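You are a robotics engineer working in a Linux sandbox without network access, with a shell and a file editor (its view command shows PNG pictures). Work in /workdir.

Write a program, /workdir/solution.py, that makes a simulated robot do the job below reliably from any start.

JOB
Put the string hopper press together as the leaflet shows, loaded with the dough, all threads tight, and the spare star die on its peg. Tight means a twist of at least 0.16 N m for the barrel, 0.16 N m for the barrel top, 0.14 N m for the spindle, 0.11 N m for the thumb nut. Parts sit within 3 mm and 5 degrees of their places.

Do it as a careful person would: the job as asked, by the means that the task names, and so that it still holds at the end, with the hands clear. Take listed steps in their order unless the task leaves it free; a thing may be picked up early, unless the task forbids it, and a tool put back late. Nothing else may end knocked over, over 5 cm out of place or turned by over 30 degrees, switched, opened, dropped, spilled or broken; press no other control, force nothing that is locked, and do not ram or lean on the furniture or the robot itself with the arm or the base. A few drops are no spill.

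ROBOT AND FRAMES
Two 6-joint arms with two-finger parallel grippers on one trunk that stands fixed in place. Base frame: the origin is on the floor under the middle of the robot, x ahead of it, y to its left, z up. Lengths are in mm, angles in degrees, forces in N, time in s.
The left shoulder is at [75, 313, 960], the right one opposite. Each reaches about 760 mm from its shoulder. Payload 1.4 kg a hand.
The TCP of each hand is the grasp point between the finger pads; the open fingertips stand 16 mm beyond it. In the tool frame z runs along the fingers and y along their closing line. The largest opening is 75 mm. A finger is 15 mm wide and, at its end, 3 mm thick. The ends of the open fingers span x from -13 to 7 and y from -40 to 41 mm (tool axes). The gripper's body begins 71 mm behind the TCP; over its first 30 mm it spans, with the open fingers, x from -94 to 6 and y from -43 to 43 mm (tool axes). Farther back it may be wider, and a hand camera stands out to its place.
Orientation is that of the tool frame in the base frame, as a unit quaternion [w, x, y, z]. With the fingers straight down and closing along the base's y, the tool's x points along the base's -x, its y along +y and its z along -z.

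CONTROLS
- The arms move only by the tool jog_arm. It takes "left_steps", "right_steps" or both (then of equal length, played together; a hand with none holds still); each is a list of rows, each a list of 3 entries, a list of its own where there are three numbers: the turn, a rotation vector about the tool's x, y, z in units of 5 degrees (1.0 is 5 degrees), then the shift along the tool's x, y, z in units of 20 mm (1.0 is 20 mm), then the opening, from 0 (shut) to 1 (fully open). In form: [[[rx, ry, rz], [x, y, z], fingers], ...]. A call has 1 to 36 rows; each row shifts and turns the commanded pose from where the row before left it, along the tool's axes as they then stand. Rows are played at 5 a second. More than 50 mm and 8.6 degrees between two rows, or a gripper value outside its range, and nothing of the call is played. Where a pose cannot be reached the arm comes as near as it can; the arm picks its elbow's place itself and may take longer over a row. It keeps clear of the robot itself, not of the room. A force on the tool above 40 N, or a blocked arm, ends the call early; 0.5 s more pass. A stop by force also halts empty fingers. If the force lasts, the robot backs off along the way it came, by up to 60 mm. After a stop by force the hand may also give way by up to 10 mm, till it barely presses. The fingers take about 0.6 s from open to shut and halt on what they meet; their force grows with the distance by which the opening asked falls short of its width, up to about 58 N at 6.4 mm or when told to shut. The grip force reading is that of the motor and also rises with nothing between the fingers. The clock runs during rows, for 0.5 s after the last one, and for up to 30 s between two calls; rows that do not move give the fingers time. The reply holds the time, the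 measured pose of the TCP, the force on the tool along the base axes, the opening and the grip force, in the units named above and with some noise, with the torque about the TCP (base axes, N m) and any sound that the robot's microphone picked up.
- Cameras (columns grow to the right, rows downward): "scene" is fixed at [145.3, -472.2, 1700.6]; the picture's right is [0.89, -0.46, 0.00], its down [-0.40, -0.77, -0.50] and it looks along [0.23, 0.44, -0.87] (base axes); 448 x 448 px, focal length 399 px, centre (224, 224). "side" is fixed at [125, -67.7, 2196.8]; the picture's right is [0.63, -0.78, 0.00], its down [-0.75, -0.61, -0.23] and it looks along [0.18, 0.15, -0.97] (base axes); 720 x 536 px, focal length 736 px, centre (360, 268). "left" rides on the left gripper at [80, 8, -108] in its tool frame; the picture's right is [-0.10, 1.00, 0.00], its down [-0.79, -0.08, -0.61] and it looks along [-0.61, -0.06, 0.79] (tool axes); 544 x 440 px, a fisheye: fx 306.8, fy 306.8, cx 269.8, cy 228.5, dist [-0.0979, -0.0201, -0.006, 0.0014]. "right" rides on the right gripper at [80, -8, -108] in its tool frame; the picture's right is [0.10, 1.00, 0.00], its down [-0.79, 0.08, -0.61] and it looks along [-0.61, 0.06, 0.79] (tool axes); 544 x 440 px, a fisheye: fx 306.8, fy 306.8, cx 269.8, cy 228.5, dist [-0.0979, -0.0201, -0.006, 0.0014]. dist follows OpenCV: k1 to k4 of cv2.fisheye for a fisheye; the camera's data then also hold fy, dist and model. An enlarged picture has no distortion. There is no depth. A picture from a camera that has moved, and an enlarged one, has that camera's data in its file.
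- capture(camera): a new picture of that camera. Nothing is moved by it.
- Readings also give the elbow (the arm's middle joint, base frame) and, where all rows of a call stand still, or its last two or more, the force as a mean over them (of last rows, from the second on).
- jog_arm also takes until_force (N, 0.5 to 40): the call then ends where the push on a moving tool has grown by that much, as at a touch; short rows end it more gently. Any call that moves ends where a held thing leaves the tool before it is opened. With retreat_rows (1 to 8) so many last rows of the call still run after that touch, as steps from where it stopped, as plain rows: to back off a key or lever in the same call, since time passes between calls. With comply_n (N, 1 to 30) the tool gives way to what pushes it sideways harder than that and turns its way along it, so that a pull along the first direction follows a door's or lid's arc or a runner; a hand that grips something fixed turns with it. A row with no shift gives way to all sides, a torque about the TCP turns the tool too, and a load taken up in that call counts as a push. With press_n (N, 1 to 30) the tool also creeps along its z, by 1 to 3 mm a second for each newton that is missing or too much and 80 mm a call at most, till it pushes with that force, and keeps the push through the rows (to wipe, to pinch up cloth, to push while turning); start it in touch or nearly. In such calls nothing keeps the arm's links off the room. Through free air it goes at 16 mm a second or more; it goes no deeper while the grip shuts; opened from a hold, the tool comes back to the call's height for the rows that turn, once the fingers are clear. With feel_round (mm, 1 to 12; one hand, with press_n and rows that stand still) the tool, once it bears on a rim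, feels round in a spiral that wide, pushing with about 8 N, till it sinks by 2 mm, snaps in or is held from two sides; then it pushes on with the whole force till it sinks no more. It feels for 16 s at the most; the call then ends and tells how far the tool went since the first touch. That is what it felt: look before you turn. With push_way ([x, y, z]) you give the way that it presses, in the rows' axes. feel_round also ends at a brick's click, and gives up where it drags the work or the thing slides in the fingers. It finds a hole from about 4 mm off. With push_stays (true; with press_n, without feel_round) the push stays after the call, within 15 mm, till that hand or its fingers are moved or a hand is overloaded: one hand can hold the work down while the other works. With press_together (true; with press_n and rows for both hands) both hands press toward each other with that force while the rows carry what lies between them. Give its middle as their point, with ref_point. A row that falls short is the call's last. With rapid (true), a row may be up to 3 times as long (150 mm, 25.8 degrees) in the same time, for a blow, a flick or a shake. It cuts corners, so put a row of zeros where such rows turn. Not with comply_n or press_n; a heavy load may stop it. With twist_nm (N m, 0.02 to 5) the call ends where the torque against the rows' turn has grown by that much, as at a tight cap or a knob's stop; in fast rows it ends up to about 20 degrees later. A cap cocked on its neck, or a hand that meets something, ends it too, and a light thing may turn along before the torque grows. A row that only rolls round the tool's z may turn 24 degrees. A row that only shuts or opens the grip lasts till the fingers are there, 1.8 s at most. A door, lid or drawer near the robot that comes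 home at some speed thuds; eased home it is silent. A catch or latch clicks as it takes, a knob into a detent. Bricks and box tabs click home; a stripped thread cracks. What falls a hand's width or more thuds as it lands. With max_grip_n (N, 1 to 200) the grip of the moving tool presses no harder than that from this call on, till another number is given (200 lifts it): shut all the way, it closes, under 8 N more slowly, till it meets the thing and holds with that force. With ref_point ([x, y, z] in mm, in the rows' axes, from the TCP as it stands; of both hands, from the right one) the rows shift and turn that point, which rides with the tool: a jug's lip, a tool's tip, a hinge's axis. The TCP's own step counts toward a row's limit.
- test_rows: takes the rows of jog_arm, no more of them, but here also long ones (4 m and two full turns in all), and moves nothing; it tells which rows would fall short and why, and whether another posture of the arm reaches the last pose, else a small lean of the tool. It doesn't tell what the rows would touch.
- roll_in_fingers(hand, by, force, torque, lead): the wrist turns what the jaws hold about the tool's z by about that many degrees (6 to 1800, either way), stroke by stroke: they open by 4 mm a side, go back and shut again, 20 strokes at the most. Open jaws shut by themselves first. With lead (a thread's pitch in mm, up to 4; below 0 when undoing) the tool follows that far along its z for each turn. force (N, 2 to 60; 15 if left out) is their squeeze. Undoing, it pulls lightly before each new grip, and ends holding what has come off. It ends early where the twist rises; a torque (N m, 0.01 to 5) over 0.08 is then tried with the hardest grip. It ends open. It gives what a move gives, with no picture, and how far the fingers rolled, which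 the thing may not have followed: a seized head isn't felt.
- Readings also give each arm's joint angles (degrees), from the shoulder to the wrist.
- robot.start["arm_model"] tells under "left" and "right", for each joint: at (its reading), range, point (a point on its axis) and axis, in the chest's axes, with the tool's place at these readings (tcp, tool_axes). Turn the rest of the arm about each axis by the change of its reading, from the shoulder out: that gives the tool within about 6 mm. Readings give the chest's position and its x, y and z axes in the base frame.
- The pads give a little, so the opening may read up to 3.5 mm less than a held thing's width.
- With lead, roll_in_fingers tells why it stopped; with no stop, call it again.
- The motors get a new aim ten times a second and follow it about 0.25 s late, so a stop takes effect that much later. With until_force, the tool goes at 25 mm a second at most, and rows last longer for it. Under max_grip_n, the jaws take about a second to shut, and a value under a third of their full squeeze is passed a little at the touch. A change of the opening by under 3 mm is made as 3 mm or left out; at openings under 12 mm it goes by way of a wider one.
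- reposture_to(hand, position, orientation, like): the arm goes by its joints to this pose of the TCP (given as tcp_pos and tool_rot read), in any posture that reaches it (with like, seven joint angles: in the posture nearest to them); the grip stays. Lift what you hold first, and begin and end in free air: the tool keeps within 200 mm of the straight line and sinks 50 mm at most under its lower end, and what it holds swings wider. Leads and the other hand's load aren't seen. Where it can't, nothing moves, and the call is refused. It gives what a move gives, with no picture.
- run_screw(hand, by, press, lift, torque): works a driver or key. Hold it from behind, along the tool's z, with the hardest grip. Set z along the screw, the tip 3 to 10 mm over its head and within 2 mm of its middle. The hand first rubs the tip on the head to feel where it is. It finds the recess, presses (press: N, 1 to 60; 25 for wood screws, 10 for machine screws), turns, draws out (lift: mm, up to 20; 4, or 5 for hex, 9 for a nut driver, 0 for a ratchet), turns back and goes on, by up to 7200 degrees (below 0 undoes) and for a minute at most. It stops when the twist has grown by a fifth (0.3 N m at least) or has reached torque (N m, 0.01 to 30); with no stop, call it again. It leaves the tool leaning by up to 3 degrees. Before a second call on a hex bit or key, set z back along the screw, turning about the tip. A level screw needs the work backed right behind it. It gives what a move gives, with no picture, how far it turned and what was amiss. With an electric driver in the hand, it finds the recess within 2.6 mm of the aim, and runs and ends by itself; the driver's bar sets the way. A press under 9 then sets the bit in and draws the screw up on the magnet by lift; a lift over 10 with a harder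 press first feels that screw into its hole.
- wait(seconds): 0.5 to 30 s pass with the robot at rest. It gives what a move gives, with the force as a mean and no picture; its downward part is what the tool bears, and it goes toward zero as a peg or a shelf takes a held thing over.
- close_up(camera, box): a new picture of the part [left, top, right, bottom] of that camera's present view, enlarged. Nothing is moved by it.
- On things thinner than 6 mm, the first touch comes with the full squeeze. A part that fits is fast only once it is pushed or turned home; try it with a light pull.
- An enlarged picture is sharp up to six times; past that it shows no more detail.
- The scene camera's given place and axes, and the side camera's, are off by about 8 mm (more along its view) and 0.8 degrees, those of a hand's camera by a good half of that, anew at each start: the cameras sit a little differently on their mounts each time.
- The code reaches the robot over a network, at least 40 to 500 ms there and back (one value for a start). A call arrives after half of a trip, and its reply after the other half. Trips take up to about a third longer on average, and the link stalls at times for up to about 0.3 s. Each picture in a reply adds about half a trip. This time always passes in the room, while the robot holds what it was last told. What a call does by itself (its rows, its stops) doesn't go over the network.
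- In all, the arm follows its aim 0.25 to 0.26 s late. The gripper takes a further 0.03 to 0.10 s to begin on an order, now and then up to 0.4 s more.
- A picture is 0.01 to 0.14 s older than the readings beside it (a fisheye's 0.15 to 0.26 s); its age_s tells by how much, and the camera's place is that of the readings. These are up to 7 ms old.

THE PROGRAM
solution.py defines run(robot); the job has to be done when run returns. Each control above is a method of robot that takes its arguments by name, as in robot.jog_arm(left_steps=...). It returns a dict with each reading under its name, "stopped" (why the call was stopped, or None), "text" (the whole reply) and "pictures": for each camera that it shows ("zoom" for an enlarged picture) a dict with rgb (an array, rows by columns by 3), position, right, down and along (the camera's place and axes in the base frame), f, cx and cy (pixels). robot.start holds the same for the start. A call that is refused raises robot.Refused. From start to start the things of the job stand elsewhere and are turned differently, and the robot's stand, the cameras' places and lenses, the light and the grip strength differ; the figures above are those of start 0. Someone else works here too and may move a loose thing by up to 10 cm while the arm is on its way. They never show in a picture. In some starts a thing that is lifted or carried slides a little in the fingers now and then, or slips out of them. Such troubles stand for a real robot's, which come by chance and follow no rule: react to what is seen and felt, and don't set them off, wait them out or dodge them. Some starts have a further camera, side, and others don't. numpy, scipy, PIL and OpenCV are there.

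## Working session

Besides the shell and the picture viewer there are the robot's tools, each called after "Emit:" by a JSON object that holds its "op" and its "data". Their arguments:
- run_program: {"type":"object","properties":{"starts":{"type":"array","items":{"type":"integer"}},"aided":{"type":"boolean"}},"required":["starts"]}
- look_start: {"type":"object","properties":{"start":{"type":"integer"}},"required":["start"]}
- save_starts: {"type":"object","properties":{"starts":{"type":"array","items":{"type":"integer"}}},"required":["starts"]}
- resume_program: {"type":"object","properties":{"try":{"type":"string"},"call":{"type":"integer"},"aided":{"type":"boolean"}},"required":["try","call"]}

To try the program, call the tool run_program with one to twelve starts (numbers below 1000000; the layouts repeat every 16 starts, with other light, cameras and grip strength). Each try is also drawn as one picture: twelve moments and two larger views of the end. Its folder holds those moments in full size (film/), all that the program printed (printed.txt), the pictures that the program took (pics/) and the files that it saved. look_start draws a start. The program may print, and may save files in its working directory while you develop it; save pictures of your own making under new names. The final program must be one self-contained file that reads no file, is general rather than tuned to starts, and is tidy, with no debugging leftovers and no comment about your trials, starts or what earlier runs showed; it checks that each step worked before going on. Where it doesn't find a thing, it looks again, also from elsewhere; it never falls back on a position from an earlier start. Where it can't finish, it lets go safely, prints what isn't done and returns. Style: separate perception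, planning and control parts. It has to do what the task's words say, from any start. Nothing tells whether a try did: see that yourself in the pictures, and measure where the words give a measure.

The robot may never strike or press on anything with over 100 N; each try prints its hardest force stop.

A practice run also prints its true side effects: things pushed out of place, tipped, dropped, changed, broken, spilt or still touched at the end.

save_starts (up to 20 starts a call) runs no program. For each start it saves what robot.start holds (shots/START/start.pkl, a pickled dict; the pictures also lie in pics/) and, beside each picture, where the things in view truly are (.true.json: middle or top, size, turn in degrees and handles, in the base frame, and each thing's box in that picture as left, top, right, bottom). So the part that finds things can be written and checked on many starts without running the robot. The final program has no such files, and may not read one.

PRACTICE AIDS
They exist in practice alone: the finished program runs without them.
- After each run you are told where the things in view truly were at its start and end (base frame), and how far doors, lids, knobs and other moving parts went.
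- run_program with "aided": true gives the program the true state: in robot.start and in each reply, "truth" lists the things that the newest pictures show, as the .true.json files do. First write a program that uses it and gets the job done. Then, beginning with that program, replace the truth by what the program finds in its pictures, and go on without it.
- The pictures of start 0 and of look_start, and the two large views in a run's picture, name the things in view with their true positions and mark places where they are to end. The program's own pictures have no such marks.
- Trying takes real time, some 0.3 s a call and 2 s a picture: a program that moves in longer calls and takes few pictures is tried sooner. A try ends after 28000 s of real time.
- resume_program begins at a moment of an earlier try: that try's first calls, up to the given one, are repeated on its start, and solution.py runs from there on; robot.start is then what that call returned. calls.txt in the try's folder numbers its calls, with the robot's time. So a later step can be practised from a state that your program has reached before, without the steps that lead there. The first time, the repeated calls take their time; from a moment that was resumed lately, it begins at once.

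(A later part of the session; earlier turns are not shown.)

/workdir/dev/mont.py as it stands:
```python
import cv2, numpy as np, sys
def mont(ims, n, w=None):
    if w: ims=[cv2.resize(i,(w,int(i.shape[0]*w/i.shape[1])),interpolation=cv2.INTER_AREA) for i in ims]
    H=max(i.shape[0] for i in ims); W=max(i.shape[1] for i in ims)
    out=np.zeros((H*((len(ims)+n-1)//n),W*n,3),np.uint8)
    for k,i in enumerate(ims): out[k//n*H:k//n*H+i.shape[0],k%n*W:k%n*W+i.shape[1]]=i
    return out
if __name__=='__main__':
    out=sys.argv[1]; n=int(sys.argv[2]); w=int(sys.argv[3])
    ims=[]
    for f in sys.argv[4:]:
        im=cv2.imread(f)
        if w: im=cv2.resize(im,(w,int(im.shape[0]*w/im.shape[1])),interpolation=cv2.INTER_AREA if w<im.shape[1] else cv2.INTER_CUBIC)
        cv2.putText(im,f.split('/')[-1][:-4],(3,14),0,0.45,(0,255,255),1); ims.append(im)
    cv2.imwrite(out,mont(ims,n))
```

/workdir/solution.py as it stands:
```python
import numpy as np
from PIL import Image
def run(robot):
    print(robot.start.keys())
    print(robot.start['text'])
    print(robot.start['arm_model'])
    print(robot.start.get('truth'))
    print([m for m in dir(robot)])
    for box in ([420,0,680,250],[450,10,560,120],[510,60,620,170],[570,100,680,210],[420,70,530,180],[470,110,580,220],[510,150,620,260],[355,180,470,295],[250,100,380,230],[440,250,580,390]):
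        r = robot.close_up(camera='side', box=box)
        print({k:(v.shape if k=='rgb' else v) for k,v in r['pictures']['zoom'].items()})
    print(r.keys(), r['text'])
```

View /workdir/dev/m_scene.png

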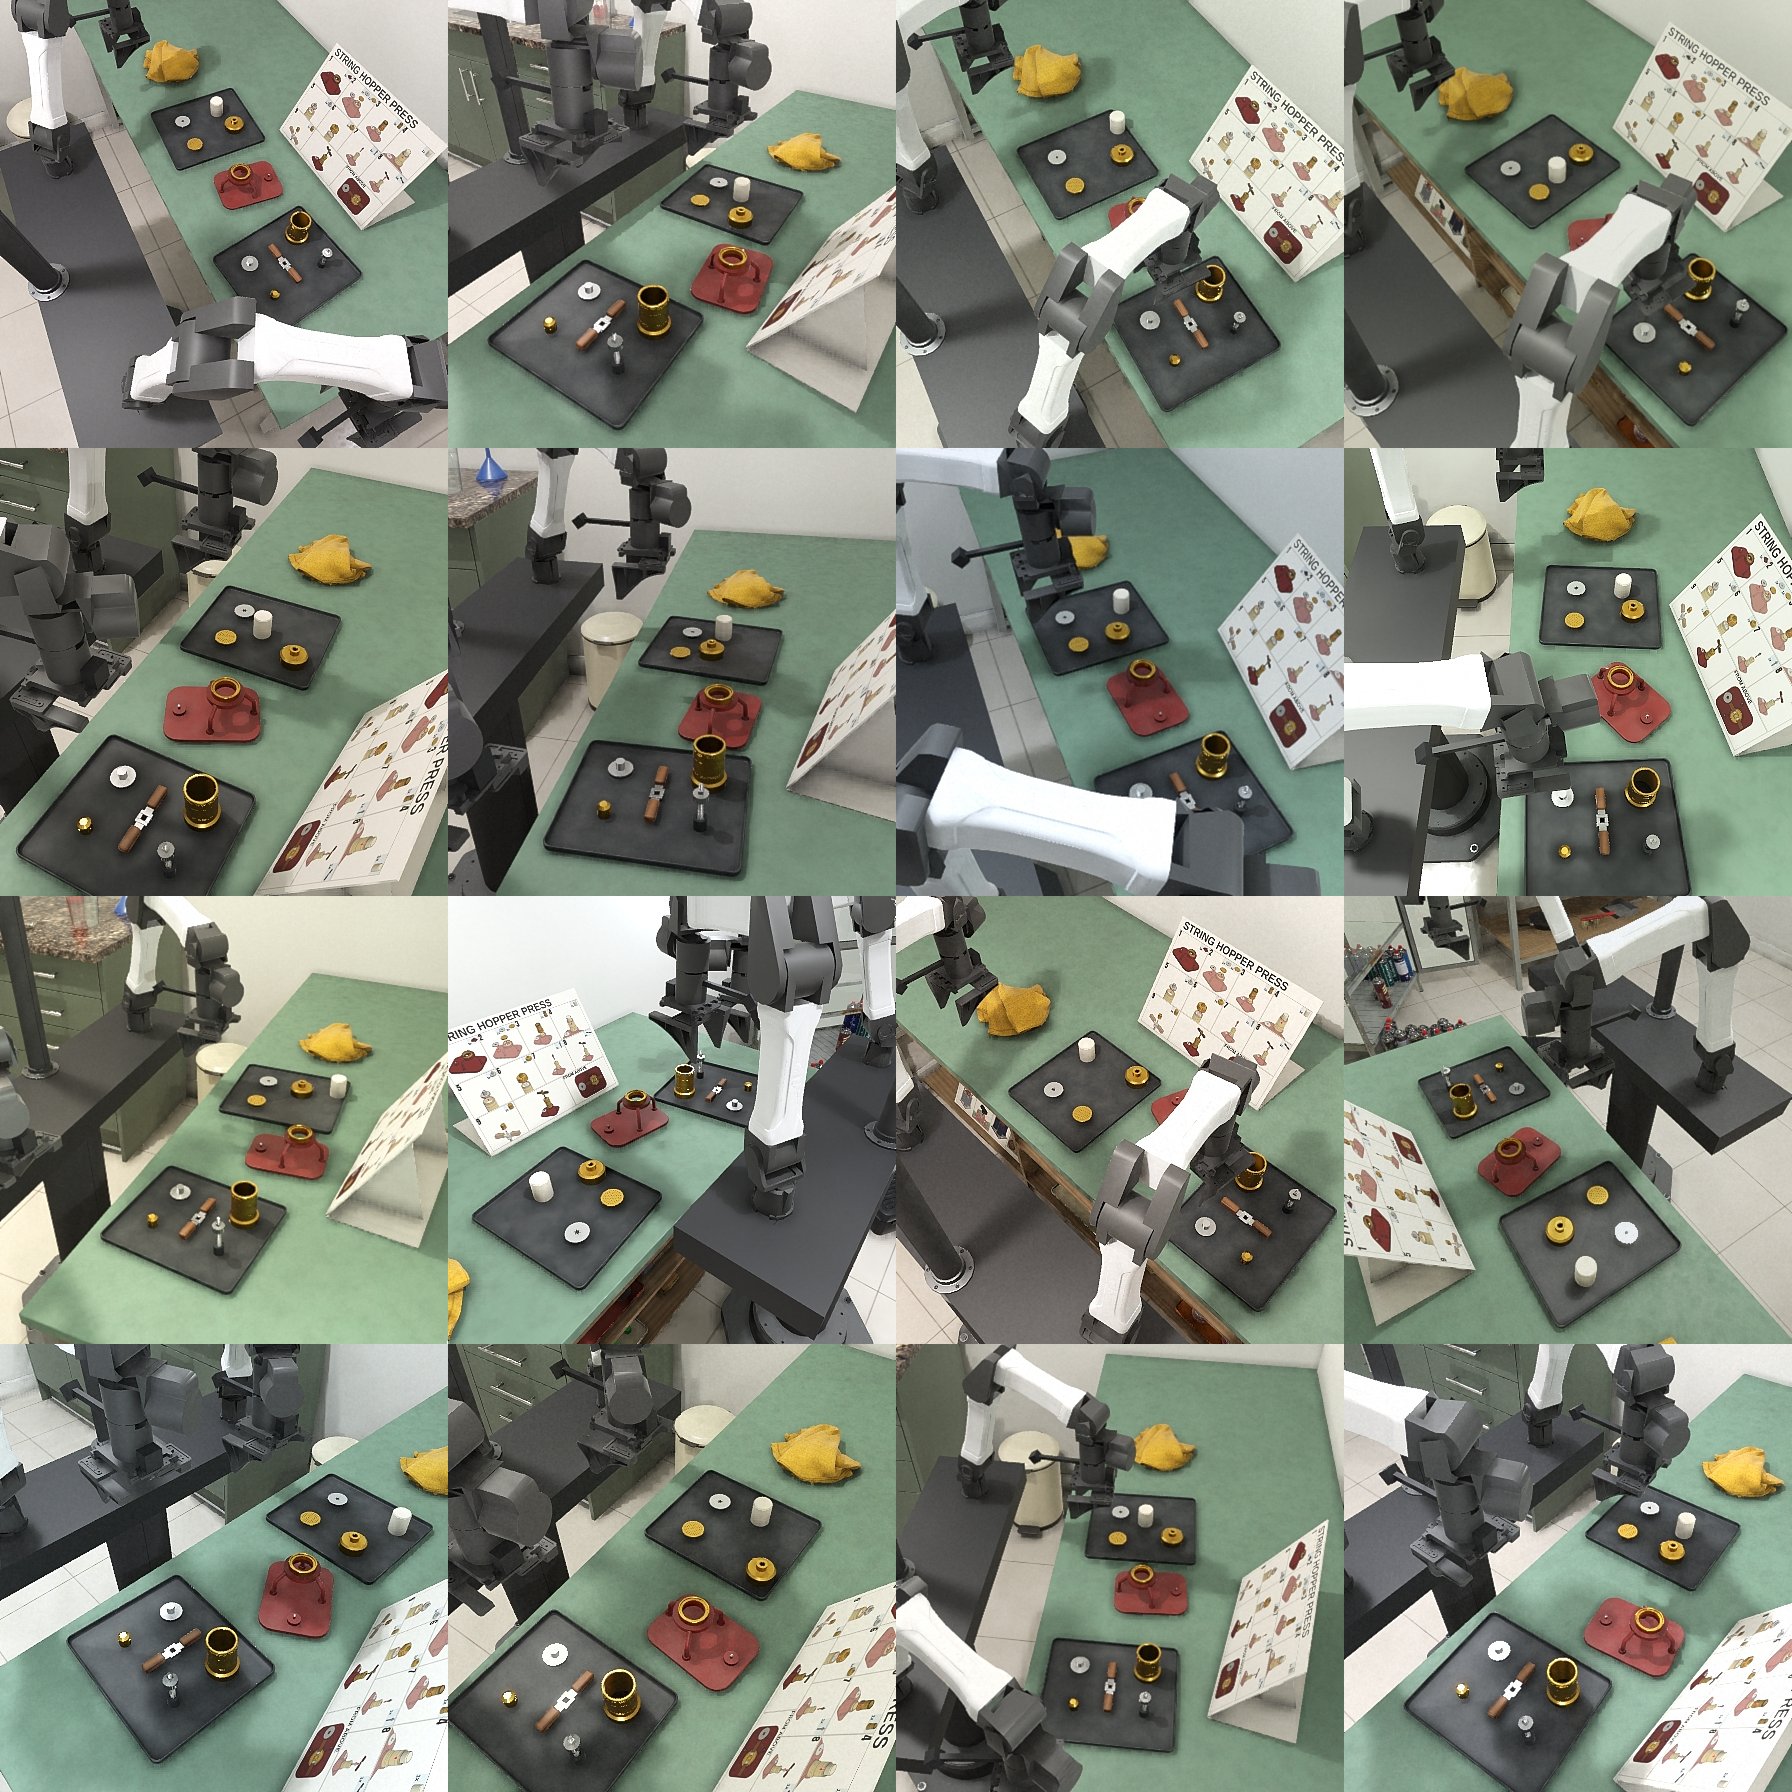

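```bash
cd /workdir; cat > dev/kin0.py <<'EOF'
import numpy as np, pickle, json, glob
from scipy.spatial.transform import Rotation as Rot
np.set_printoptions(precision=2,suppress=True,linewidth=160)
class Chain:
    def __init__(s,m,chest):
        s.use=[i for i,r in enumerate(m['range']) if r[1]>r[0]]
        s.at=np.array(m['at'])[s.use]; s.rng=np.array(m['range'])[s.use]
        s.pt=np.array(m['point'])[s.use]+chest; s.ax=np.array(m['axis'])[s.use]; s.ax/=np.linalg.norm(s.ax,axis=1)[:,None]
        s.tcp=np.array(m['tcp'])+chest; s.R=Rot.from_matrix(np.array(m['tool_axes']).T).as_matrix()
    def fk(s,q):
        R=np.eye(3);t=np.zeros(3);P=[];A=[]
        for p,a,d in zip(s.pt,s.ax,np.radians(q-s.at)):
            P.append(R@p+t);A.append(R@a)
            r=Rot.from_rotvec(a*d).as_matrix(); t=t+R@(p-r@p); R=R@r
        return R@s.tcp+t,R@s.R,np.array(P),np.array(A)
if __name__=='__main__':
    S=[pickle.load(open(f'shots/{s}/start.pkl','rb')) for s in range(16)]
    for h in ('left','right'):
      for st in S[:3]:
        c=Chain(st['arm_model'][h],np.array(st['chest position']))
        q=np.array([0,0,90,0,90,0.]);p,R,P,A=c.fk(q); print(h,p,R.ravel());print(P.ravel());print(A.ravel())
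    c=Chain(S[0]['arm_model']['left'],np.array(S[0]['chest position']))
    for e in (2,10,20,90,175):
        p,R,P,A=c.fk(np.array([0,0,e,0,90,0.]));print(e,np.linalg.norm(P[3]-P[1]))
    def bp(p,u,v,z):
        d=p['along']+p['right']*(u-p['cx'])/p['f']+p['down']*(v-p['cy'])/p['f']; return p['position']+d*(z-p['position'][2])/d[2]
    p=S[0]['pictures']['side'];print(bp(p,580,520,720),bp(p,175,200,720),bp(p,720,380,720),bp(p,437,150,720),bp(p,576,241,720))
    for s in range(16):
        T={t['name']:t for f in glob.glob(f'shots/{s}/pics/*.true.json') for t in json.load(open(f))['things']}
        a=np.radians(T['press stand']['yaw']);x=np.array([np.cos(a),np.sin(a)]);c=np.array(T['press stand']['centre'][:2])
        ring=c+25*x;peg=c-64*x
        D=lambda p,s:int(np.hypot(p[0]-60,p[1]-300*s))
        print(s,'ring',ring.round(),D(ring,1),D(ring,-1),'peg',D(peg,1),D(peg,-1),{n[:8]:D(T[n]['centre'],1) for n in ('brass die','dough roll','barrel top')},{n[:8]:D(T[n]['centre'],-1) for n in ('barrel','spindle','piston')},T.get('leaflet',{}).get('centre'))
EOF
python3 dev/kin0.py
```

```text
left [ 565.43  300.05 1239.93] [-0.  0.  1. -0.  1. -0. -1. -0. -0.]
[  60.1   300.1   919.     80.11  300.08  959.9    80.08  300.08 1223.84  325.11  300.04 1283.88  399.12  300.11 1323.42  434.43  300.11 1283.88]
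[ 0.  0. -1.  0.  1.  0.  0.  1.  0.  0.  1. -0.  0.  0.  1. -1.  0.  0.]
left [ 565.27  300.09 1240.3 ] [ 0.  0.  1.  0.  1. -0. -1.  0.  0.]
[  60.    300.1   919.4    80.04  300.1   960.3    79.95  300.09 1224.26  324.97  300.07 1284.28  398.93  300.08 1323.85  434.27  300.13 1284.33]
[ 0.  0. -1.  0.  1.  0.  0.  1. -0.  0.  1. -0. -0.  0.  1. -1.  0. -0.]
left [ 565.11  300.12 1239.88] [ 0.  0.  1.  0.  1. -0. -1.  0.  0.]
[  59.8   300.2   919.     79.8   300.12  959.9    79.74  300.15 1223.93  324.81  300.12 1283.91  398.8   300.18 1323.35  434.11  300.18 1283.91]
[ 0.  0. -1.  0.  1.  0.  0.  1.  0.  0.  1.  0. -0.  0.  1. -1.  0. -0.]
right [ 565.35 -299.89 1239.96] [ 0. -0.  1.  0.  1.  0. -1.  0.  0.]
[  60.1  -299.9   919.     80.06 -299.89  959.9    80.11 -299.92 1223.93  325.07 -299.85 1283.94  399.02 -299.91 1323.48  434.38 -299.88 1283.99]
[ 0.  0.  1. -0.  1.  0. -0.  1.  0. -0.  1.  0.  0.  0. -1.  1.  0.  0.]
right [ 565.25 -299.96 1240.29] [-0.  0.  1.  0.  1. -0. -1.  0. -0.]
[  60.   -299.9   919.4    79.95 -299.88  960.3    80.01 -299.86 1224.26  324.99 -299.89 1284.24  398.94 -299.88 1323.76  434.3  -299.92 1284.27]
[ 0.  0.  1.  0.  1.  0.  0.  1. -0.  0.  1. -0. -0. -0. -1.  1. -0. -0.]
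right [ 565.07 -299.78 1239.88] [-0.  0.  1. -0.  1. -0. -1. -0. -0.]
[  59.8  -299.8   919.     79.8  -299.8   959.9    79.85 -299.77 1223.92  324.82 -299.74 1283.88  398.82 -299.85 1323.41  434.12 -299.75 1283.87]
[ 0.  0.  1.  0.  1.  0.  0.  1. -0.  0.  1. -0. -0.  0. -1.  1. -0. -0.]
2 513.5080637495375
10 515.9454083140088
20 515.4588747304975
90 406.19057381618416
175 84.92410880076257
[ 282.04 -480.56  720.  ] [268.36 552.28 720.  ] [ 674.95 -543.77  720.  ] [706.61 192.79 720.  ] [ 729.03 -155.6   720.  ]
0 ring [495. 117.] 471 603 peg 558 661 {'brass di': 384, 'dough ro': 522, 'barrel t': 531} {'barrel': 537, 'spindle': 519, 'piston': 391} None
1 ring [518.  25.] 533 561 peg 478 603 {'brass di': 258, 'dough ro': 327, 'barrel t': 377} {'barrel': 424, 'spindle': 404, 'piston': 282} [720.0, 109.0, 853.0]
2 ring [496.  75.] 490 575 peg 517 504 {'brass di': 353, 'dough ro': 547, 'barrel t': 503} {'barrel': 500, 'spindle': 479, 'piston': 356} None
3 ring [554.  36.] 559 597 peg 471 569 {'brass di': 437, 'dough ro': 504, 'barrel t': 592} {'barrel': 547, 'spindle': 535, 'piston': 397} None
4 ring [460. 157.] 424 606 peg 366 526 {'brass di': 311, 'dough ro': 386, 'barrel t': 469} {'barrel': 521, 'spindle': 480, 'piston': 392} None
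5 ring [534. -32.] 578 544 peg 543 602 {'brass di': 361, 'dough ro': 440, 'barrel t': 426} {'barrel': 490, 'spindle': 482, 'piston': 340} None
6 ring [499. 135.] 468 617 peg 510 562 {'brass di': 352, 'dough ro': 513, 'barrel t': 454} {'barrel': 526, 'spindle': 498, 'piston': 385} None
7 ring [532.  16.] 550 568 peg 635 584 {'brass di': 389, 'dough ro': 509, 'barrel t': 530} {'barrel': 505, 'spindle': 500, 'piston': 353} None
8 ring [598.  81.] 580 658 peg 504 582 {'brass di': 366, 'dough ro': 556, 'barrel t': 461} {'barrel': 518, 'spindle': 488, 'piston': 378} None
9 ring [514. 128.] 485 623 peg 482 699 {'brass di': 317, 'dough ro': 462, 'barrel t': 398} {'barrel': 497, 'spindle': 467, 'piston': 357} None
10 ring [573. -64.] 629 564 peg 613 631 {'brass di': 383, 'dough ro': 495, 'barrel t': 553} {'barrel': 498, 'spindle': 501, 'piston': 344} None
11 ring [538. 179.] 492 676 peg 421 597 {'brass di': 359, 'dough ro': 511, 'barrel t': 477} {'barrel': 564, 'spindle': 529, 'piston': 429} None
12 ring [483.  75.] 479 565 peg 559 560 {'brass di': 308, 'dough ro': 469, 'barrel t': 427} {'barrel': 468, 'spindle': 443, 'piston': 327} None
13 ring [505. -37.] 558 517 peg 637 589 {'brass di': 335, 'dough ro': 411, 'barrel t': 504} {'barrel': 434, 'spindle': 423, 'piston': 284} None
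14 ring [518. 119.] 492 620 peg 574 692 {'brass di': 379, 'dough ro': 454, 'barrel t': 526} {'barrel': 526, 'spindle': 501, 'piston': 384} None
15 ring [554.  32.] 561 595 peg 492 516 {'brass di': 298, 'dough ro': 408, 'barrel t': 418} {'barrel': 456, 'spindle': 442, 'piston': 308} None
```

```bash
cd /workdir; cat > dev/lib0.py <<'EOF'
import numpy as np, cv2, pickle, time
from scipy.spatial.transform import Rotation as Rot
np.set_printoptions(precision=2,suppress=True,linewidth=170)
def quatR(q): return Rot.from_quat([q[1],q[2],q[3],q[0]]).as_matrix()
def rv(v): return Rot.from_rotvec(v,degrees=True).as_matrix()
def logR(R): return Rot.from_matrix(R).as_rotvec(degrees=True)
DOWN=np.diag([-1.,1,-1])
def toolR(yaw,tilt=0): return rv([0,0,yaw])@rv([0,-tilt,0])@DOWN
class Arm:
    def __init__(s,robot,h):
        s.robot=robot;s.h=h;s.take(robot.start);s.cp=s.p.copy();s.cR=s.R.copy();s.open=min(1,s.gap/75)
        s.base=np.array([60,300 if h=='left' else -300.])
    def take(s,r):
        s.r=r;h=s.h;s.p=np.array(r[h+'_tcp_pos']);s.R=quatR(r[h+'_tool_rot']);s.f=np.array(r[h+'_contact_force']);s.m=np.array(r[h+'_moment']);s.gap=r[h+'_finger_gap'];s.q=np.array(r[h+'_joint angles'])[[0,1,3,4,5,6]];s.gf=r[h+'_grip_force']
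    def az(s,p): return np.degrees(np.arctan2(p[1]-s.base[1],p[0]-s.base[0]))
    def go(s,p=None,R=None,open=None,step=25,rstep=8,tail=1,quiet=False,**kw):
        p=s.cp if p is None else np.array(p,float);R=s.cR if R is None else R
        if open is not None:s.open=open
        w=logR(s.cR.T@R);n=int(max(1,np.ceil(np.linalg.norm(p-s.cp)/step),np.ceil(np.linalg.norm(w)/rstep)))
        rows=[];Rc=s.cR;d=(p-s.cp)/n
        for i in range(n):
            rows.append([(w/n/5).tolist(),(Rc.T@d/20).tolist(),s.open]);Rc=Rc@rv(w/n)
        rows+=[[[0,0,0],[0,0,0],s.open]]*tail
        for i in range(0,len(rows),36):
            r=s.robot.jog_arm(**{s.h+'_steps':rows[i:i+36]},**kw)
        s.take(r);s.cp=p;s.cR=R
        if not quiet:s.show()
        return r
    def show(s,tag=''):
        r=s.r;print(tag,s.h[0],'t',r['clock'],'p',s.p,'dp',s.p-s.cp,'dR',logR(s.R@s.cR.T),'q',s.q,'f',s.f,'m',s.m,'gap',s.gap,s.gf,r['stopped'] or '')
def truth(r): return {t['name']:t for t in r['truth']}
EOF
cat > dev/e1.py <<'EOF'
def run(robot):
    A=Arm(robot,'left');log=[]
    t0=time.time()
    r=A.go();print(r.keys(),r['text'],list(r.get('pictures',{})))
    A.go();A.go()
    for p,yaw,tilt in (([400,370,880],10,0),([440,320,820],0,0),([440,320,820],60,0),([440,320,820],-60,0),([440,320,820],0,20),([440,200,900],-20,10),([480,130,880],-22,10),([480,130,860],-70,10),([480,130,860],20,10),([440,150,880],-22,0)):
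        A.go(p,toolR(yaw,tilt),tail=2)
        A.go(tail=2)
        c=robot.capture(camera='left');log.append((A.r,c))
    print(c['text'],c.keys())
    z=robot.close_up(camera='left',box=[170,120,370,280]);print(z['text'],{k:v for k,v in z['pictures']['zoom'].items() if k!='rgb'},z['pictures']['zoom']['rgb'].shape)
    z=robot.close_up(camera='left',box=[70,120,170,200]);print(z['text'],{k:v for k,v in z['pictures']['zoom'].items() if k!='rgb'},z['pictures']['zoom']['rgb'].shape)
    print({k:v for k,v in c['pictures']['left'].items() if k!='rgb'})
    A.go(open=0,tail=5);robot.capture(camera='left')
    z=robot.close_up(camera='left',box=[170,120,370,280])
    pickle.dump(log,open('log.pkl','wb'))
    print(time.time()-t0)
EOF
cat dev/lib0.py dev/e1.py > solution.py
```

```text
(no output)
```

Emit:
{"op": "run_program", "data": {"starts": [0], "aided": true}}

```text
start 0: the program ran to its end; ended at 48 s after 38 calls; force stops 0; side effects: none; picture: runs/003_start0/film.png
truly, at the start (base frame, mm): press stand middle [520.0, 114.0, 761.0], turned 172.0 degrees; brass die middle [444.0, 320.0, 735.0], turned -93.0 degrees; star die middle [449.0, 424.0, 735.0], turned -93.0 degrees; dough roll middle [569.0, 418.0, 751.0], turned -93.0 degrees; piston middle [403.0, -112.0, 736.0], turned -83.0 degrees; cross handle middle [483.0, -152.0, 731.0], turned -83.0 degrees; barrel middle [556.0, -93.0, 765.0], turned -83.0 degrees; barrel top middle [590.0, 335.0, 742.0], turned -64.0 degrees; spindle middle [569.0, -197.0, 769.0], turned -83.0 degrees; thumb nut middle [416.0, -216.0, 736.0], turned -83.0 degrees; yellow t-shirt middle [532.0, 700.0, 742.0], its own corners (two of the hem, then the upper outer ends) [[481.0, 676.0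, 723.0], [536.0, 706.0, 722.0], [565.0, 638.0, 721.0], [488.0, 815.0, 721.0]], the middle of its top edge [578.0, 735.0, 722.0], 22% lying open; parts tray middle [512.0, 376.0, 727.0], turned -93.0 degrees; parts tray middle [484.0, -162.0, 733.0], turned -83.0 degrees
truly, at the end (base frame, mm): press stand middle [520.0, 114.0, 761.0], turned 172.0 degrees; brass die middle [444.0, 320.0, 735.0], turned -93.0 degrees; star die middle [449.0, 424.0, 735.0], turned -93.0 degrees; dough roll middle [569.0, 418.0, 751.0], turned -93.0 degrees; piston middle [403.0, -112.0, 736.0], turned -83.0 degrees; cross handle middle [483.0, -152.0, 731.0], turned -83.0 degrees; barrel middle [556.0, -93.0, 765.0], turned -83.0 degrees; barrel top middle [590.0, 335.0, 742.0], turned -64.0 degrees; spindle middle [569.0, -197.0, 769.0], turned -83.0 degrees; thumb nut middle [416.0, -216.0, 736.0], turned -83.0 degrees; parts tray middle [512.0, 376.0, 727.0], turned -93.0 degrees; parts tray middle [484.0, -162.0, 733.0], turned -83.0 degrees; leaflet middle [816.0, 53.0, 853.0], turned -89.0 degrees
 -0.2  1.5] dR [-0.44 -0.41  0.43] q [14.9 27.8 86.8 54.9 88.8 -4.5] f [-5.3  2.2 -1.1] m [-0.01 -0.07  0.04] gap 75.1 0.2 
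 l t 30.4 p [479.  130.3 883.3] dp [-1.   0.3  3.3] dR [-0.55 -0.3  -0.27] q [21.9 43.1 66.4 60.  89.5 -0.3] f [-7.5  3.2 -1.9] m [-0.09 -0.07 -0.07] gap 75.1 0.1 
 l t 31.7 p [479.  130.3 883.3] dp [-1.   0.3  3.3] dR [-0.57 -0.42 -0.27] q [21.9 43.1 66.4 60.  89.5 -0.3] f [-6.9  4.6 -1. ] m [-0.05 -0.06 -0.08] gap 75.1 0.1 
 l t 34.4 p [484.  131.  867.8] dp [4.  1.  7.8] dR [-0.36 -1.19  0.89] q [ 23.1  43.7  68.7  59.3  82.9 -45.6] f [1.9 1.2 1.3] m [ 0.07 -0.04  0.04] gap 75.1 0.1 
 l t 35.7 p [483.9 130.9 867.7] dp [3.9 0.9 7.7] dR [-0.36 -1.19  0.89] q [ 23.1  43.7  68.8  59.3  82.9 -45.6] f [0.4 0.7 1.9] m [ 0.06 -0.06  0.05] gap 75.1 0.1 
 l t 39.4 p [479.6 126.1 864.5] dp [-0.4 -3.9  4.5] dR [-0.77 -0.61 -0.78] q [21.2 43.9 69.2 58.5 96.  40. ] f [-1.8  0.6  0.8] m [-0.02 -0.03 -0.03] gap 75.1 0.0 
 l t 40.6 p [479.7 126.5 864.4] dp [-0.3 -3.5  4.4] dR [-0.66 -0.59 -0.77] q [21.1 43.9 69.2 58.5 96.  40. ] f [0.5 0.2 1.3] m [-0.04 -0.02 -0.04] gap 75.1 0.2 
 l t 43.1 p [438.  153.2 875. ] dp [-2.   3.2 -5. ] dR [0.67 0.45 0.8 ] q [21.4 43.8 68.1 68.8 90.4  0.2] f [-1.3  1.  -2.5] m [ 0.01 -0.09  0.04] gap 75.1 0.1 
 l t 44.4 p [438.1 153.1 875.1] dp [-1.9  3.1 -4.9] dR [0.54 0.36 0.8 ] q [21.4 43.8 68.1 68.8 90.4  0.2] f [-1.2  0.8 -1.6] m [ 0.02 -0.06  0.06] gap 75.1 0.1 
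taken dict_keys(['stopped', 'text', 'taken', 'truth', 'pictures'])
2.43 times; it has an f, cx and cy of its own {'position': array([367. , 188.2, 984.3]), 'right': array([0.45, 0.89, 0.  ]), 'down': array([ 0.71, -0.36,  0.6 ]), 'along': array([ 0.54, -0.27, -0.8 ]), 'f': 746.6, 'cx': 271.3, 'cy': 352.8, 'age_s': 0.177} (544, 544, 3)
3.17 times; it has an f, cx and cy of its own {'position': array([367. , 188.2, 984.3]), 'right': array([0.45, 0.89, 0.  ]), 'down': array([ 0.71, -0.36,  0.6 ]), 'along': array([ 0.54, -0.27, -0.8 ]), 'f': 972.3, 'cx': 876.9, 'cy': 557.5, 'age_s': 0.193} (544, 544, 3)
{'position': array([367. , 188.2, 984.3]), 'right': array([0.45, 0.89, 0.  ]), 'down': array([ 0.71, -0.36,  0.6 ]), 'along': array([ 0.54, -0.27, -0.8 ]), 'f': 306.8, 'cx': 269.8, 'cy': 228.5, 'fy': 306.8, 'dist': array([-0.1 , -0.02, -0.01,  0.  ]), 'model': 'fisheye', 'age_s': 0.17}
 l t 47.4 p [438.6 152.  876.3] dp [-1.4  2.  -3.7] dR [0.31 0.41 0.57] q [21.4 43.8 67.8 68.9 90.1 -0.1] f [ 0.7 -0.2 -0.2] m [ 0.07 -0.03  0.05] gap 0.0 41.7 
28.62654399871826
```

```bash
cd /workdir; d=$(ls -d runs/* | tail -1); ls $d $d/pics; cat $d/printed.txt; cat $d/calls.txt | head -8
```

```text
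runs/003_start0:
calls.txt
film
film.png
log.pkl
pics
printed.txt
solution.py

runs/003_start0/pics:
000_left.json
000_left.png
000_right.json
000_right.png
000_scene.json
000_scene.png
000_side.json
000_side.png
007_left.json
007_left.png
010_left.json
010_left.png
014_left.json
014_left.png
018_left.json
018_left.png
022_left.json
022_left.png
025_left.json
025_left.png
029_left.json
029_left.png
033_left.json
033_left.png
036_left.json
036_left.png
040_left.json
040_left.png
041_zoom.json
041_zoom.png
042_zoom.json
042_zoom.png
045_left.json
045_left.png
046_zoom.json
046_zoom.png
 l t 1.0 p [309.2 550.4 950.6] dp [0. 0. 0.] dR [ 0.    0.   -0.11] q [-40.2  24.6  81.2  73.3  90.8 -39.9] f [-0.7  0.9 -0.1] m [-0.04 -0.01  0.  ] gap 75.1 0.1 
dict_keys(['stopped', 'text', 'clock', 'left_tcp_pos', 'left_tool_rot', 'left_contact_force', 'left_mean force', 'left_moment', 'left_finger_gap', 'left_grip_force', 'left_joint angles', 'left_elbow', 'right_tcp_pos', 'right_tool_rot', 'right_contact_force', 'right_mean force', 'right_moment', 'right_finger_gap', 'right_grip_force', 'right_joint angles', 'right_elbow', "left joints allow a turn about the tool's z of", 'chest position', 'chest axes', 'truth', 'pictures']) clock: 1.0
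left_tcp_pos: [309.2, 550.4, 950.6]
left_tool_rot: [0.002, -0.002, 1.0, 0.011]
left_contact_force: [-0.7, 0.9, -0.1]
left_mean force: [0.07, -0.15, -0.06]
left_moment: [-0.04, -0.01, 0.0]
left_finger_gap: 75.1
left_grip_force: 0.1
left_joint angles: [-40.2, 24.6, 0.0, 81.2, 73.3, 90.8, -39.9]
left_elbow: [158.8, 383.9, 1200.0]
right_tcp_pos: [345.6, -501.0, 948.9]
right_tool_rot: [0.003, 0.001, 1.0, -0.009]
right_contact_force: [0.4, 0.5, -1.2]
right_mean force: [0.17, -0.14, 0.15]
right_moment: [0.01, -0.01, 0.0]
right_finger_gap: 75.1
right_grip_force: 0.1
right_joint angles: [-31.1, 24.7, 0.0, 81.4, 73.0, 90.7, -31.0]
right_elbow: [172.2, -367.1, 1199.8]
left joints allow a turn about the tool's z of: [80.0, -160.0]
chest position: [0.1, 0.1, 959.9]
chest axes: [[1.0, 0.0, 0.0], [0.0, 1.0, 0.0], [0.0, 0.0, 1.0]] []
 l t 2.1 p [309.2 550.4 950.6] dp [0. 0. 0.] dR [ 0.    0.   -0.11] q [-40.2  24.6  81.2  73.3  90.8 -39.9] f [-0.2 -0.3 -0.3] m [-0.03 -0.01 -0.02] gap 75.1 0.0 
 l t 3.2 p [309.2 550.4 950.6] dp [0. 0. 0.] dR [ 0.    0.   -0.11] q [-40.2  24.6  81.2  73.3  90.8 -39.9] f [0.9 0.2 0.1] m [0.   0.   0.02] gap 75.1 0.0 
 l t 6.0 p [395.8 372.  882.5] dp [-4.2  2.   2.5] dR [-0.05  0.57 -0.24] q [-11.8  28.9  90.7  61.   90.1  -2. ] f [-1.9  0.2  0.1] m [ 0.01  0.09 -0.09] gap 75.1 0.1 
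 l t 7.3 p [395.7 372.  882.5] dp [-4.3  2.   2.5] dR [-0.06  0.69 -0.24] q [-11.8  28.9  90.7  61.1  90.1  -2. ] f [-3.  -0.2 -0.5] m [ 0.03  0.06 -0.08] gap 75.1 0.3 
 l t 9.4 p [436.1 320.5 823.2] dp [-3.9  0.5  3.2] dR [0.   0.34 0.57] q [-2.9 40.1 86.8 53.5 90.  -2.2] f [-6.1 -0.1  0.5] m [0.02 0.02 0.05] gap 75.1 0.2 
 l t 10.7 p [436.2 320.4 823.2] dp [-3.8  0.4  3.2] dR [0.   0.34 0.57] q [-2.9 40.1 86.7 53.5 90.  -2.2] f [-5.9 -0.7  0.6] m [0.   0.01 0.07] gap 75.1 0.1 
 l t 13.6 p [437.7 317.7 815.8] dp [-2.3 -2.3 -4.2] dR [-0.22  1.06 -0.67] q [-7.9 38.1 92.1 50.9 90.  51.4] f [ 5.2  0.4 -1.4] m [ 0.02  0.05 -0.06] gap 75.1 0.0 
 l t 14.8 p [437.7 317.7 815.8] dp [-2.3 -2.3 -4.2] dR [-0.22  1.06 -0.67] q [-7.9 38.1 92.2 50.9 90.  51.4] f [ 4.8  0.6 -0.9] m [ 0.02  0.03 -0.05] gap 75.1 0.0 
 l t 19.1 p [437.  320.8 816.2] dp [-3.   0.8 -3.8] dR [-0.1   0.98  0.51] q [  2.4  37.   93.8  50.2  89.9 -57. ] f [ 5.4  0.8 -1.3] m [-0.02  0.05  0.04] gap 75.1 0.1 
 l t 20.4 p [437.2 320.7 816.1] dp [-2.8  0.7 -3.9] dR [-0.05  0.82  0.51] q [  2.4  37.   93.8  50.1  89.9 -57. ] f [ 5.5  1.  -1.5] m [0.   0.06 0.04] gap 75.1 0.0 
 l t 23.3 p [437.8 317.2 815.7] dp [-2.2 -2.8 -4.3] dR [-0.31  0.89 -0.87] q [ -2.9  25.2 112.7  23.   88.4  -3.4] f [ 4.5 -0.6 -2. ] m [-0.05  0.06 -0.03] gap 75.1 0.0 
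 l t 24.6 p [437.8 317.2 815.7] dp [-2.2 -2.8 -4.3] dR [-0.31  0.89 -0.87] q [ -2.9  25.2 112.8  23.   88.4  -3.4] f [ 3.5 -0.1 -1.2] m [-0.05  0.07 -0.04] gap 75.1 0.1 
 l t 27.1 p [438.3 199.8 901.5] dp [-1.7 -0.2  1.5] dR [-0.44 -0.41  0.43] q [14.9 27.8 86.8 54.9 88.8 -4.5] f [-5.7  1.4 -1.1] m [-0.05 -0.05  0.07] gap 75.1 0.0 
 l t 28.3 p [438.4 199.8 901.5] dp [-1.6 -0.2  1.5] dR [-0.44 -0.41  0.43] q [14.9 27.8 86.8 54.9 88.8 -4.5] f [-5.3  2.2 -1.1] m [-0.01 -0.07  0.04] gap 75.1 0.2 
 l t 30.4 p [479.  130.3 883.3] dp [-1.   0.3  3.3] dR [-0.55 -0.3  -0.27] q [21.9 43.1 66.4 60.  89.5 -0.3] f [-7.5  3.2 -1.9] m [-0.09 -0.07 -0.07] gap 75.1 0.1 
 l t 31.7 p [479.  130.3 883.3] dp [-1.   0.3  3.3] dR [-0.57 -0.42 -0.27] q [21.9 43.1 66.4 60.  89.5 -0.3] f [-6.9  4.6 -1. ] m [-0.05 -0.06 -0.08] gap 75.1 0.1 
 l t 34.4 p [484.  131.  867.8] dp [4.  1.  7.8] dR [-0.36 -1.19  0.89] q [ 23.1  43.7  68.7  59.3  82.9 -45.6] f [1.9 1.2 1.3] m [ 0.07 -0.04  0.04] gap 75.1 0.1 
 l t 35.7 p [483.9 130.9 867.7] dp [3.9 0.9 7.7] dR [-0.36 -1.19  0.89] q [ 23.1  43.7  68.8  59.3  82.9 -45.6] f [0.4 0.7 1.9] m [ 0.06 -0.06  0.05] gap 75.1 0.1 
 l t 39.4 p [479.6 126.1 864.5] dp [-0.4 -3.9  4.5] dR [-0.77 -0.61 -0.78] q [21.2 43.9 69.2 58.5 96.  40. ] f [-1.8  0.6  0.8] m [-0.02 -0.03 -0.03] gap 75.1 0.0 
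 l t 40.6 p [479.7 126.5 864.4] dp [-0.3 -3.5  4.4] dR [-0.66 -0.59 -0.77] q [21.1 43.9 69.2 58.5 96.  40. ] f [0.5 0.2 1.3] m [-0.04 -0.02 -0.04] gap 75.1 0.2 
 l t 43.1 p [438.  153.2 875. ] dp [-2.   3.2 -5. ] dR [0.67 0.45 0.8 ] q [21.4 43.8 68.1 68.8 90.4  0.2] f [-1.3  1.  -2.5] m [ 0.01 -0.09  0.04] gap 75.1 0.1 
 l t 44.4 p [438.1 153.1 875.1] dp [-1.9  3.1 -4.9] dR [0.54 0.36 0.8 ] q [21.4 43.8 68.1 68.8 90.4  0.2] f [-1.2  0.8 -1.6] m [ 0.02 -0.06  0.06] gap 75.1 0.1 
taken dict_keys(['stopped', 'text', 'taken', 'truth', 'pictures'])
2.43 times; it has an f, cx and cy of its own {'position': array([367. , 188.2, 984.3]), 'right': array([0.45, 0.89, 0.  ]), 'down': array([ 0.71, -0.36,  0.6 ]), 'along': array([ 0.54, -0.27, -0.8 ]), 'f': 746.6, 'cx': 271.3, 'cy': 352.8, 'age_s': 0.177} (544, 544, 3)
3.17 times; it has an f, cx and cy of its own {'position': array([367. , 188.2, 984.3]), 'right': array([0.45, 0.89, 0.  ]), 'down': array([ 0.71, -0.36,  0.6 ]), 'along': array([ 0.54, -0.27, -0.8 ]), 'f': 972.3, 'cx': 876.9, 'cy': 557.5, 'age_s': 0.193} (544, 544, 3)
{'position': array([367. , 188.2, 984.3]), 'right': array([0.45, 0.89, 0.  ]), 'down': array([ 0.71, -0.36,  0.6 ]), 'along': array([ 0.54, -0.27, -0.8 ]), 'f': 306.8, 'cx': 269.8, 'cy': 228.5, 'fy': 306.8, 'dist': array([-0.1 , -0.02, -0.01,  0.  ]), 'model': 'fisheye', 'age_s': 0.17}
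 l t 47.4 p [438.6 152.  876.3] dp [-1.4  2.  -3.7] dR [0.31 0.41 0.57] q [21.4 43.8 67.8 68.9 90.1 -0.1] f [ 0.7 -0.2 -0.2] m [ 0.07 -0.03  0.05] gap 0.0 41.7 
28.62654399871826
1 1.0 s jog_arm
2 2.1 s jog_arm
3 3.2 s jog_arm
4 6.0 s jog_arm
5 7.3 s jog_arm
6 7.5 s capture
7 9.4 s jog_arm
8 10.7 s jog_arm
```

```bash
cd /workdir; d=runs/003_start0/pics; python3 dev/mont.py dev/m.png 3 0 $d/007_left.png $d/010_left.png $d/022_left.png $d/029_left.png $d/040_left.png $d/045_left.png $d/041_zoom.png $d/042_zoom.png $d/046_zoom.png
```

```text
(no output)
```

View /workdir/dev/m.png

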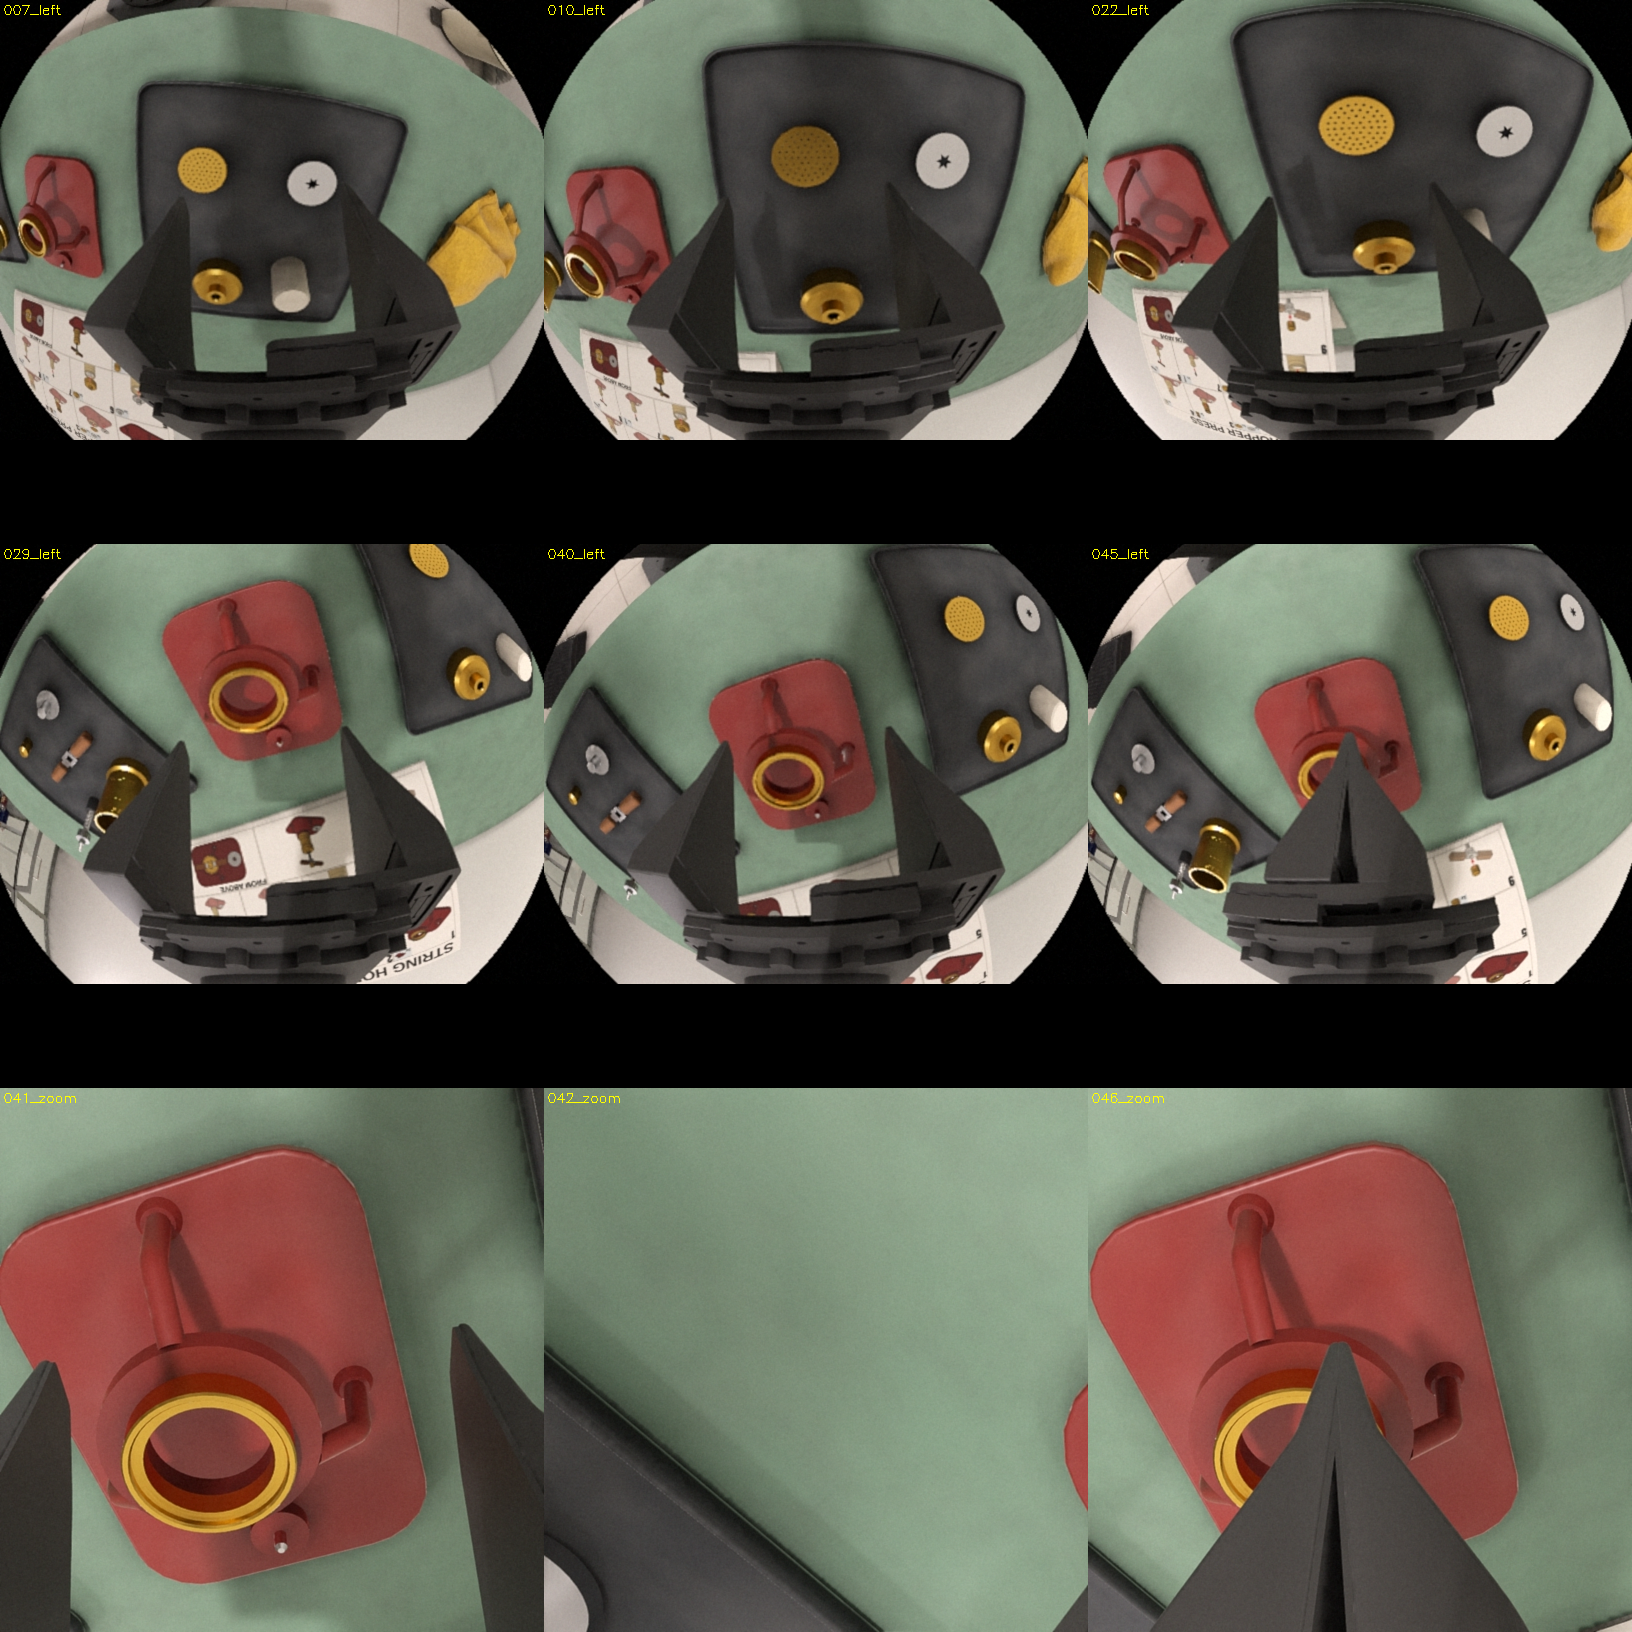

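```bash
cd /workdir; python3 - <<'EOF'
import pickle
L=pickle.load(open('runs/003_start0/log.pkl','rb'))
print(L[1][1]['truth'][:2]); print(L[1][0]['truth'][:1])
EOF
cat runs/003_start0/pics/041_zoom.json runs/003_start0/pics/042_zoom.json
cat >> dev/lib0.py <<'EOF'
def camR(p): return np.array([p['right'],p['down'],p['along']],float).T
def proj(p,X):
    c=(np.atleast_2d(X)-p['position'])@camR(p)
    if p.get('model')=='fisheye':
        r=np.hypot(c[:,0],c[:,1]);th=np.arctan2(r,c[:,2]);k=p['dist']
        d=th*(1+k[0]*th**2+k[1]*th**4+k[2]*th**6+k[3]*th**8)/np.maximum(r,1e-9)
        return np.c_[c[:,0]*d*p['f']+p['cx'],c[:,1]*d*p['f']+p['cy']]
    return np.c_[c[:,0]/c[:,2]*p['f']+p['cx'],c[:,1]/c[:,2]*p['f']+p['cy']]
def zoomat(robot,cam,pic,X,rad):
    u=proj(pic,X)[0];s=rad/np.linalg.norm(np.array(X)-pic['position'])*pic['f']
    H,W=pic['rgb'].shape[:2]
    return robot.close_up(camera=cam,box=[int(max(0,u[0]-s)),int(max(0,u[1]-s)),int(min(W,u[0]+s)),int(min(H,u[1]+s))])['pictures']['zoom']
EOF
cat > dev/e2.py <<'EOF'
def run(robot):
    T=truth(robot.start);log=[]
    def view(A,name,X,rad,views):
        X=np.array(X,float)
        for dyaw,tilt,dist in views:
            R=toolR(A.az(X)+dyaw,tilt)
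            ray=R@np.array([-0.40,-0.04*(1 if A.h=='left' else -1),0.915])
            cam=X-ray*dist;p=cam-R@np.array([80,8*(1 if A.h=='left' else -1),-108])
            A.go(A.cp+[0,0,max(0,880-A.cp[2])],quiet=True,tail=0);A.go([p[0],p[1],max(880,p[2])],R,quiet=True,tail=0,step=40);A.go(p,R,tail=2,quiet=True)
            pic=robot.capture(camera=A.h)['pictures'][A.h]
            z=zoomat(robot,A.h,pic,X,rad+14);log.append(dict(name=name,X=X,pic=pic,zoom=z,r={k:v for k,v in A.r.items() if k!='truth'},h=A.h))
    L=Arm(robot,'left');Rr=Arm(robot,'right')
    view(L,'stand',[510,115,765],100,[(0,10,260),(40,20,260),(-40,20,260),(0,42,280)])
    view(L,'ring',[495,117,797],36,[(0,10,190),(0,45,215),(40,30,200)])
    view(L,'peg',[583,105,742],16,[(45,30,270)])
    view(L,'brass',[444,320,735],24,[(0,10,190),(0,35,200)])
    view(L,'star',[449,424,735],24,[(0,10,190),(0,35,200)])
    view(L,'dough',[569,418,751],36,[(0,15,230),(0,40,240)])
    view(L,'top',[590,335,742],36,[(0,15,220),(0,42,240)])
    L.go([320,400,950],toolR(20),quiet=True)
    view(Rr,'barrel',[556,-93,765],52,[(0,15,240),(0,45,260)])
    view(Rr,'spindle',[569,-197,775],48,[(0,15,230),(0,45,240)])
    view(Rr,'spindletop',[569,-197,802],16,[(0,15,180),(0,50,200)])
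    view(Rr,'handle',[483,-152,731],62,[(0,5,200),(-60,25,210)])
    view(Rr,'piston',[403,-112,736],24,[(0,10,190),(0,35,200)])
    view(Rr,'nut',[416,-216,736],16,[(0,10,190),(0,35,200)])
    pickle.dump(log,open('log.pkl','wb'))
EOF
cat dev/lib0.py dev/e2.py > solution.py
```

```text
[{'name': 'press stand', 'centre': [520.0, 114.0, 761.0], 'size': [184.0, 136.0, 82.0], 'yaw': 172.0, 'tilt': 0, 'foot_top_z': [720.0, 802.0]}, {'name': 'brass die', 'centre': [444.0, 320.0, 735.0], 'size': [47.0, 47.0, 3.0], 'yaw': -93.0, 'tilt': 0, 'foot_top_z': [734.0, 737.0]}]
[{'name': 'press stand', 'centre': [520.0, 114.0, 761.0], 'size': [184.0, 136.0, 82.0], 'yaw': 172.0, 'tilt': 0, 'foot_top_z': [720.0, 802.0]}]
{"position": [367.0, 188.2, 984.3], "right": [0.4502, 0.8929, 0.004], "down": [0.7122, -0.3617, 0.6016], "along": [0.5386, -0.268, -0.7988], "f": 746.6, "cx": 271.3, "cy": 352.8, "age_s": 0.177}{"position": [367.0, 188.2, 984.3], "right": [0.4502, 0.8929, 0.004], "down": [0.7122, -0.3617, 0.6017], "along": [0.5386, -0.268, -0.7988], "f": 972.3, "cx": 876.9, "cy": 557.5, "age_s": 0.193}
```

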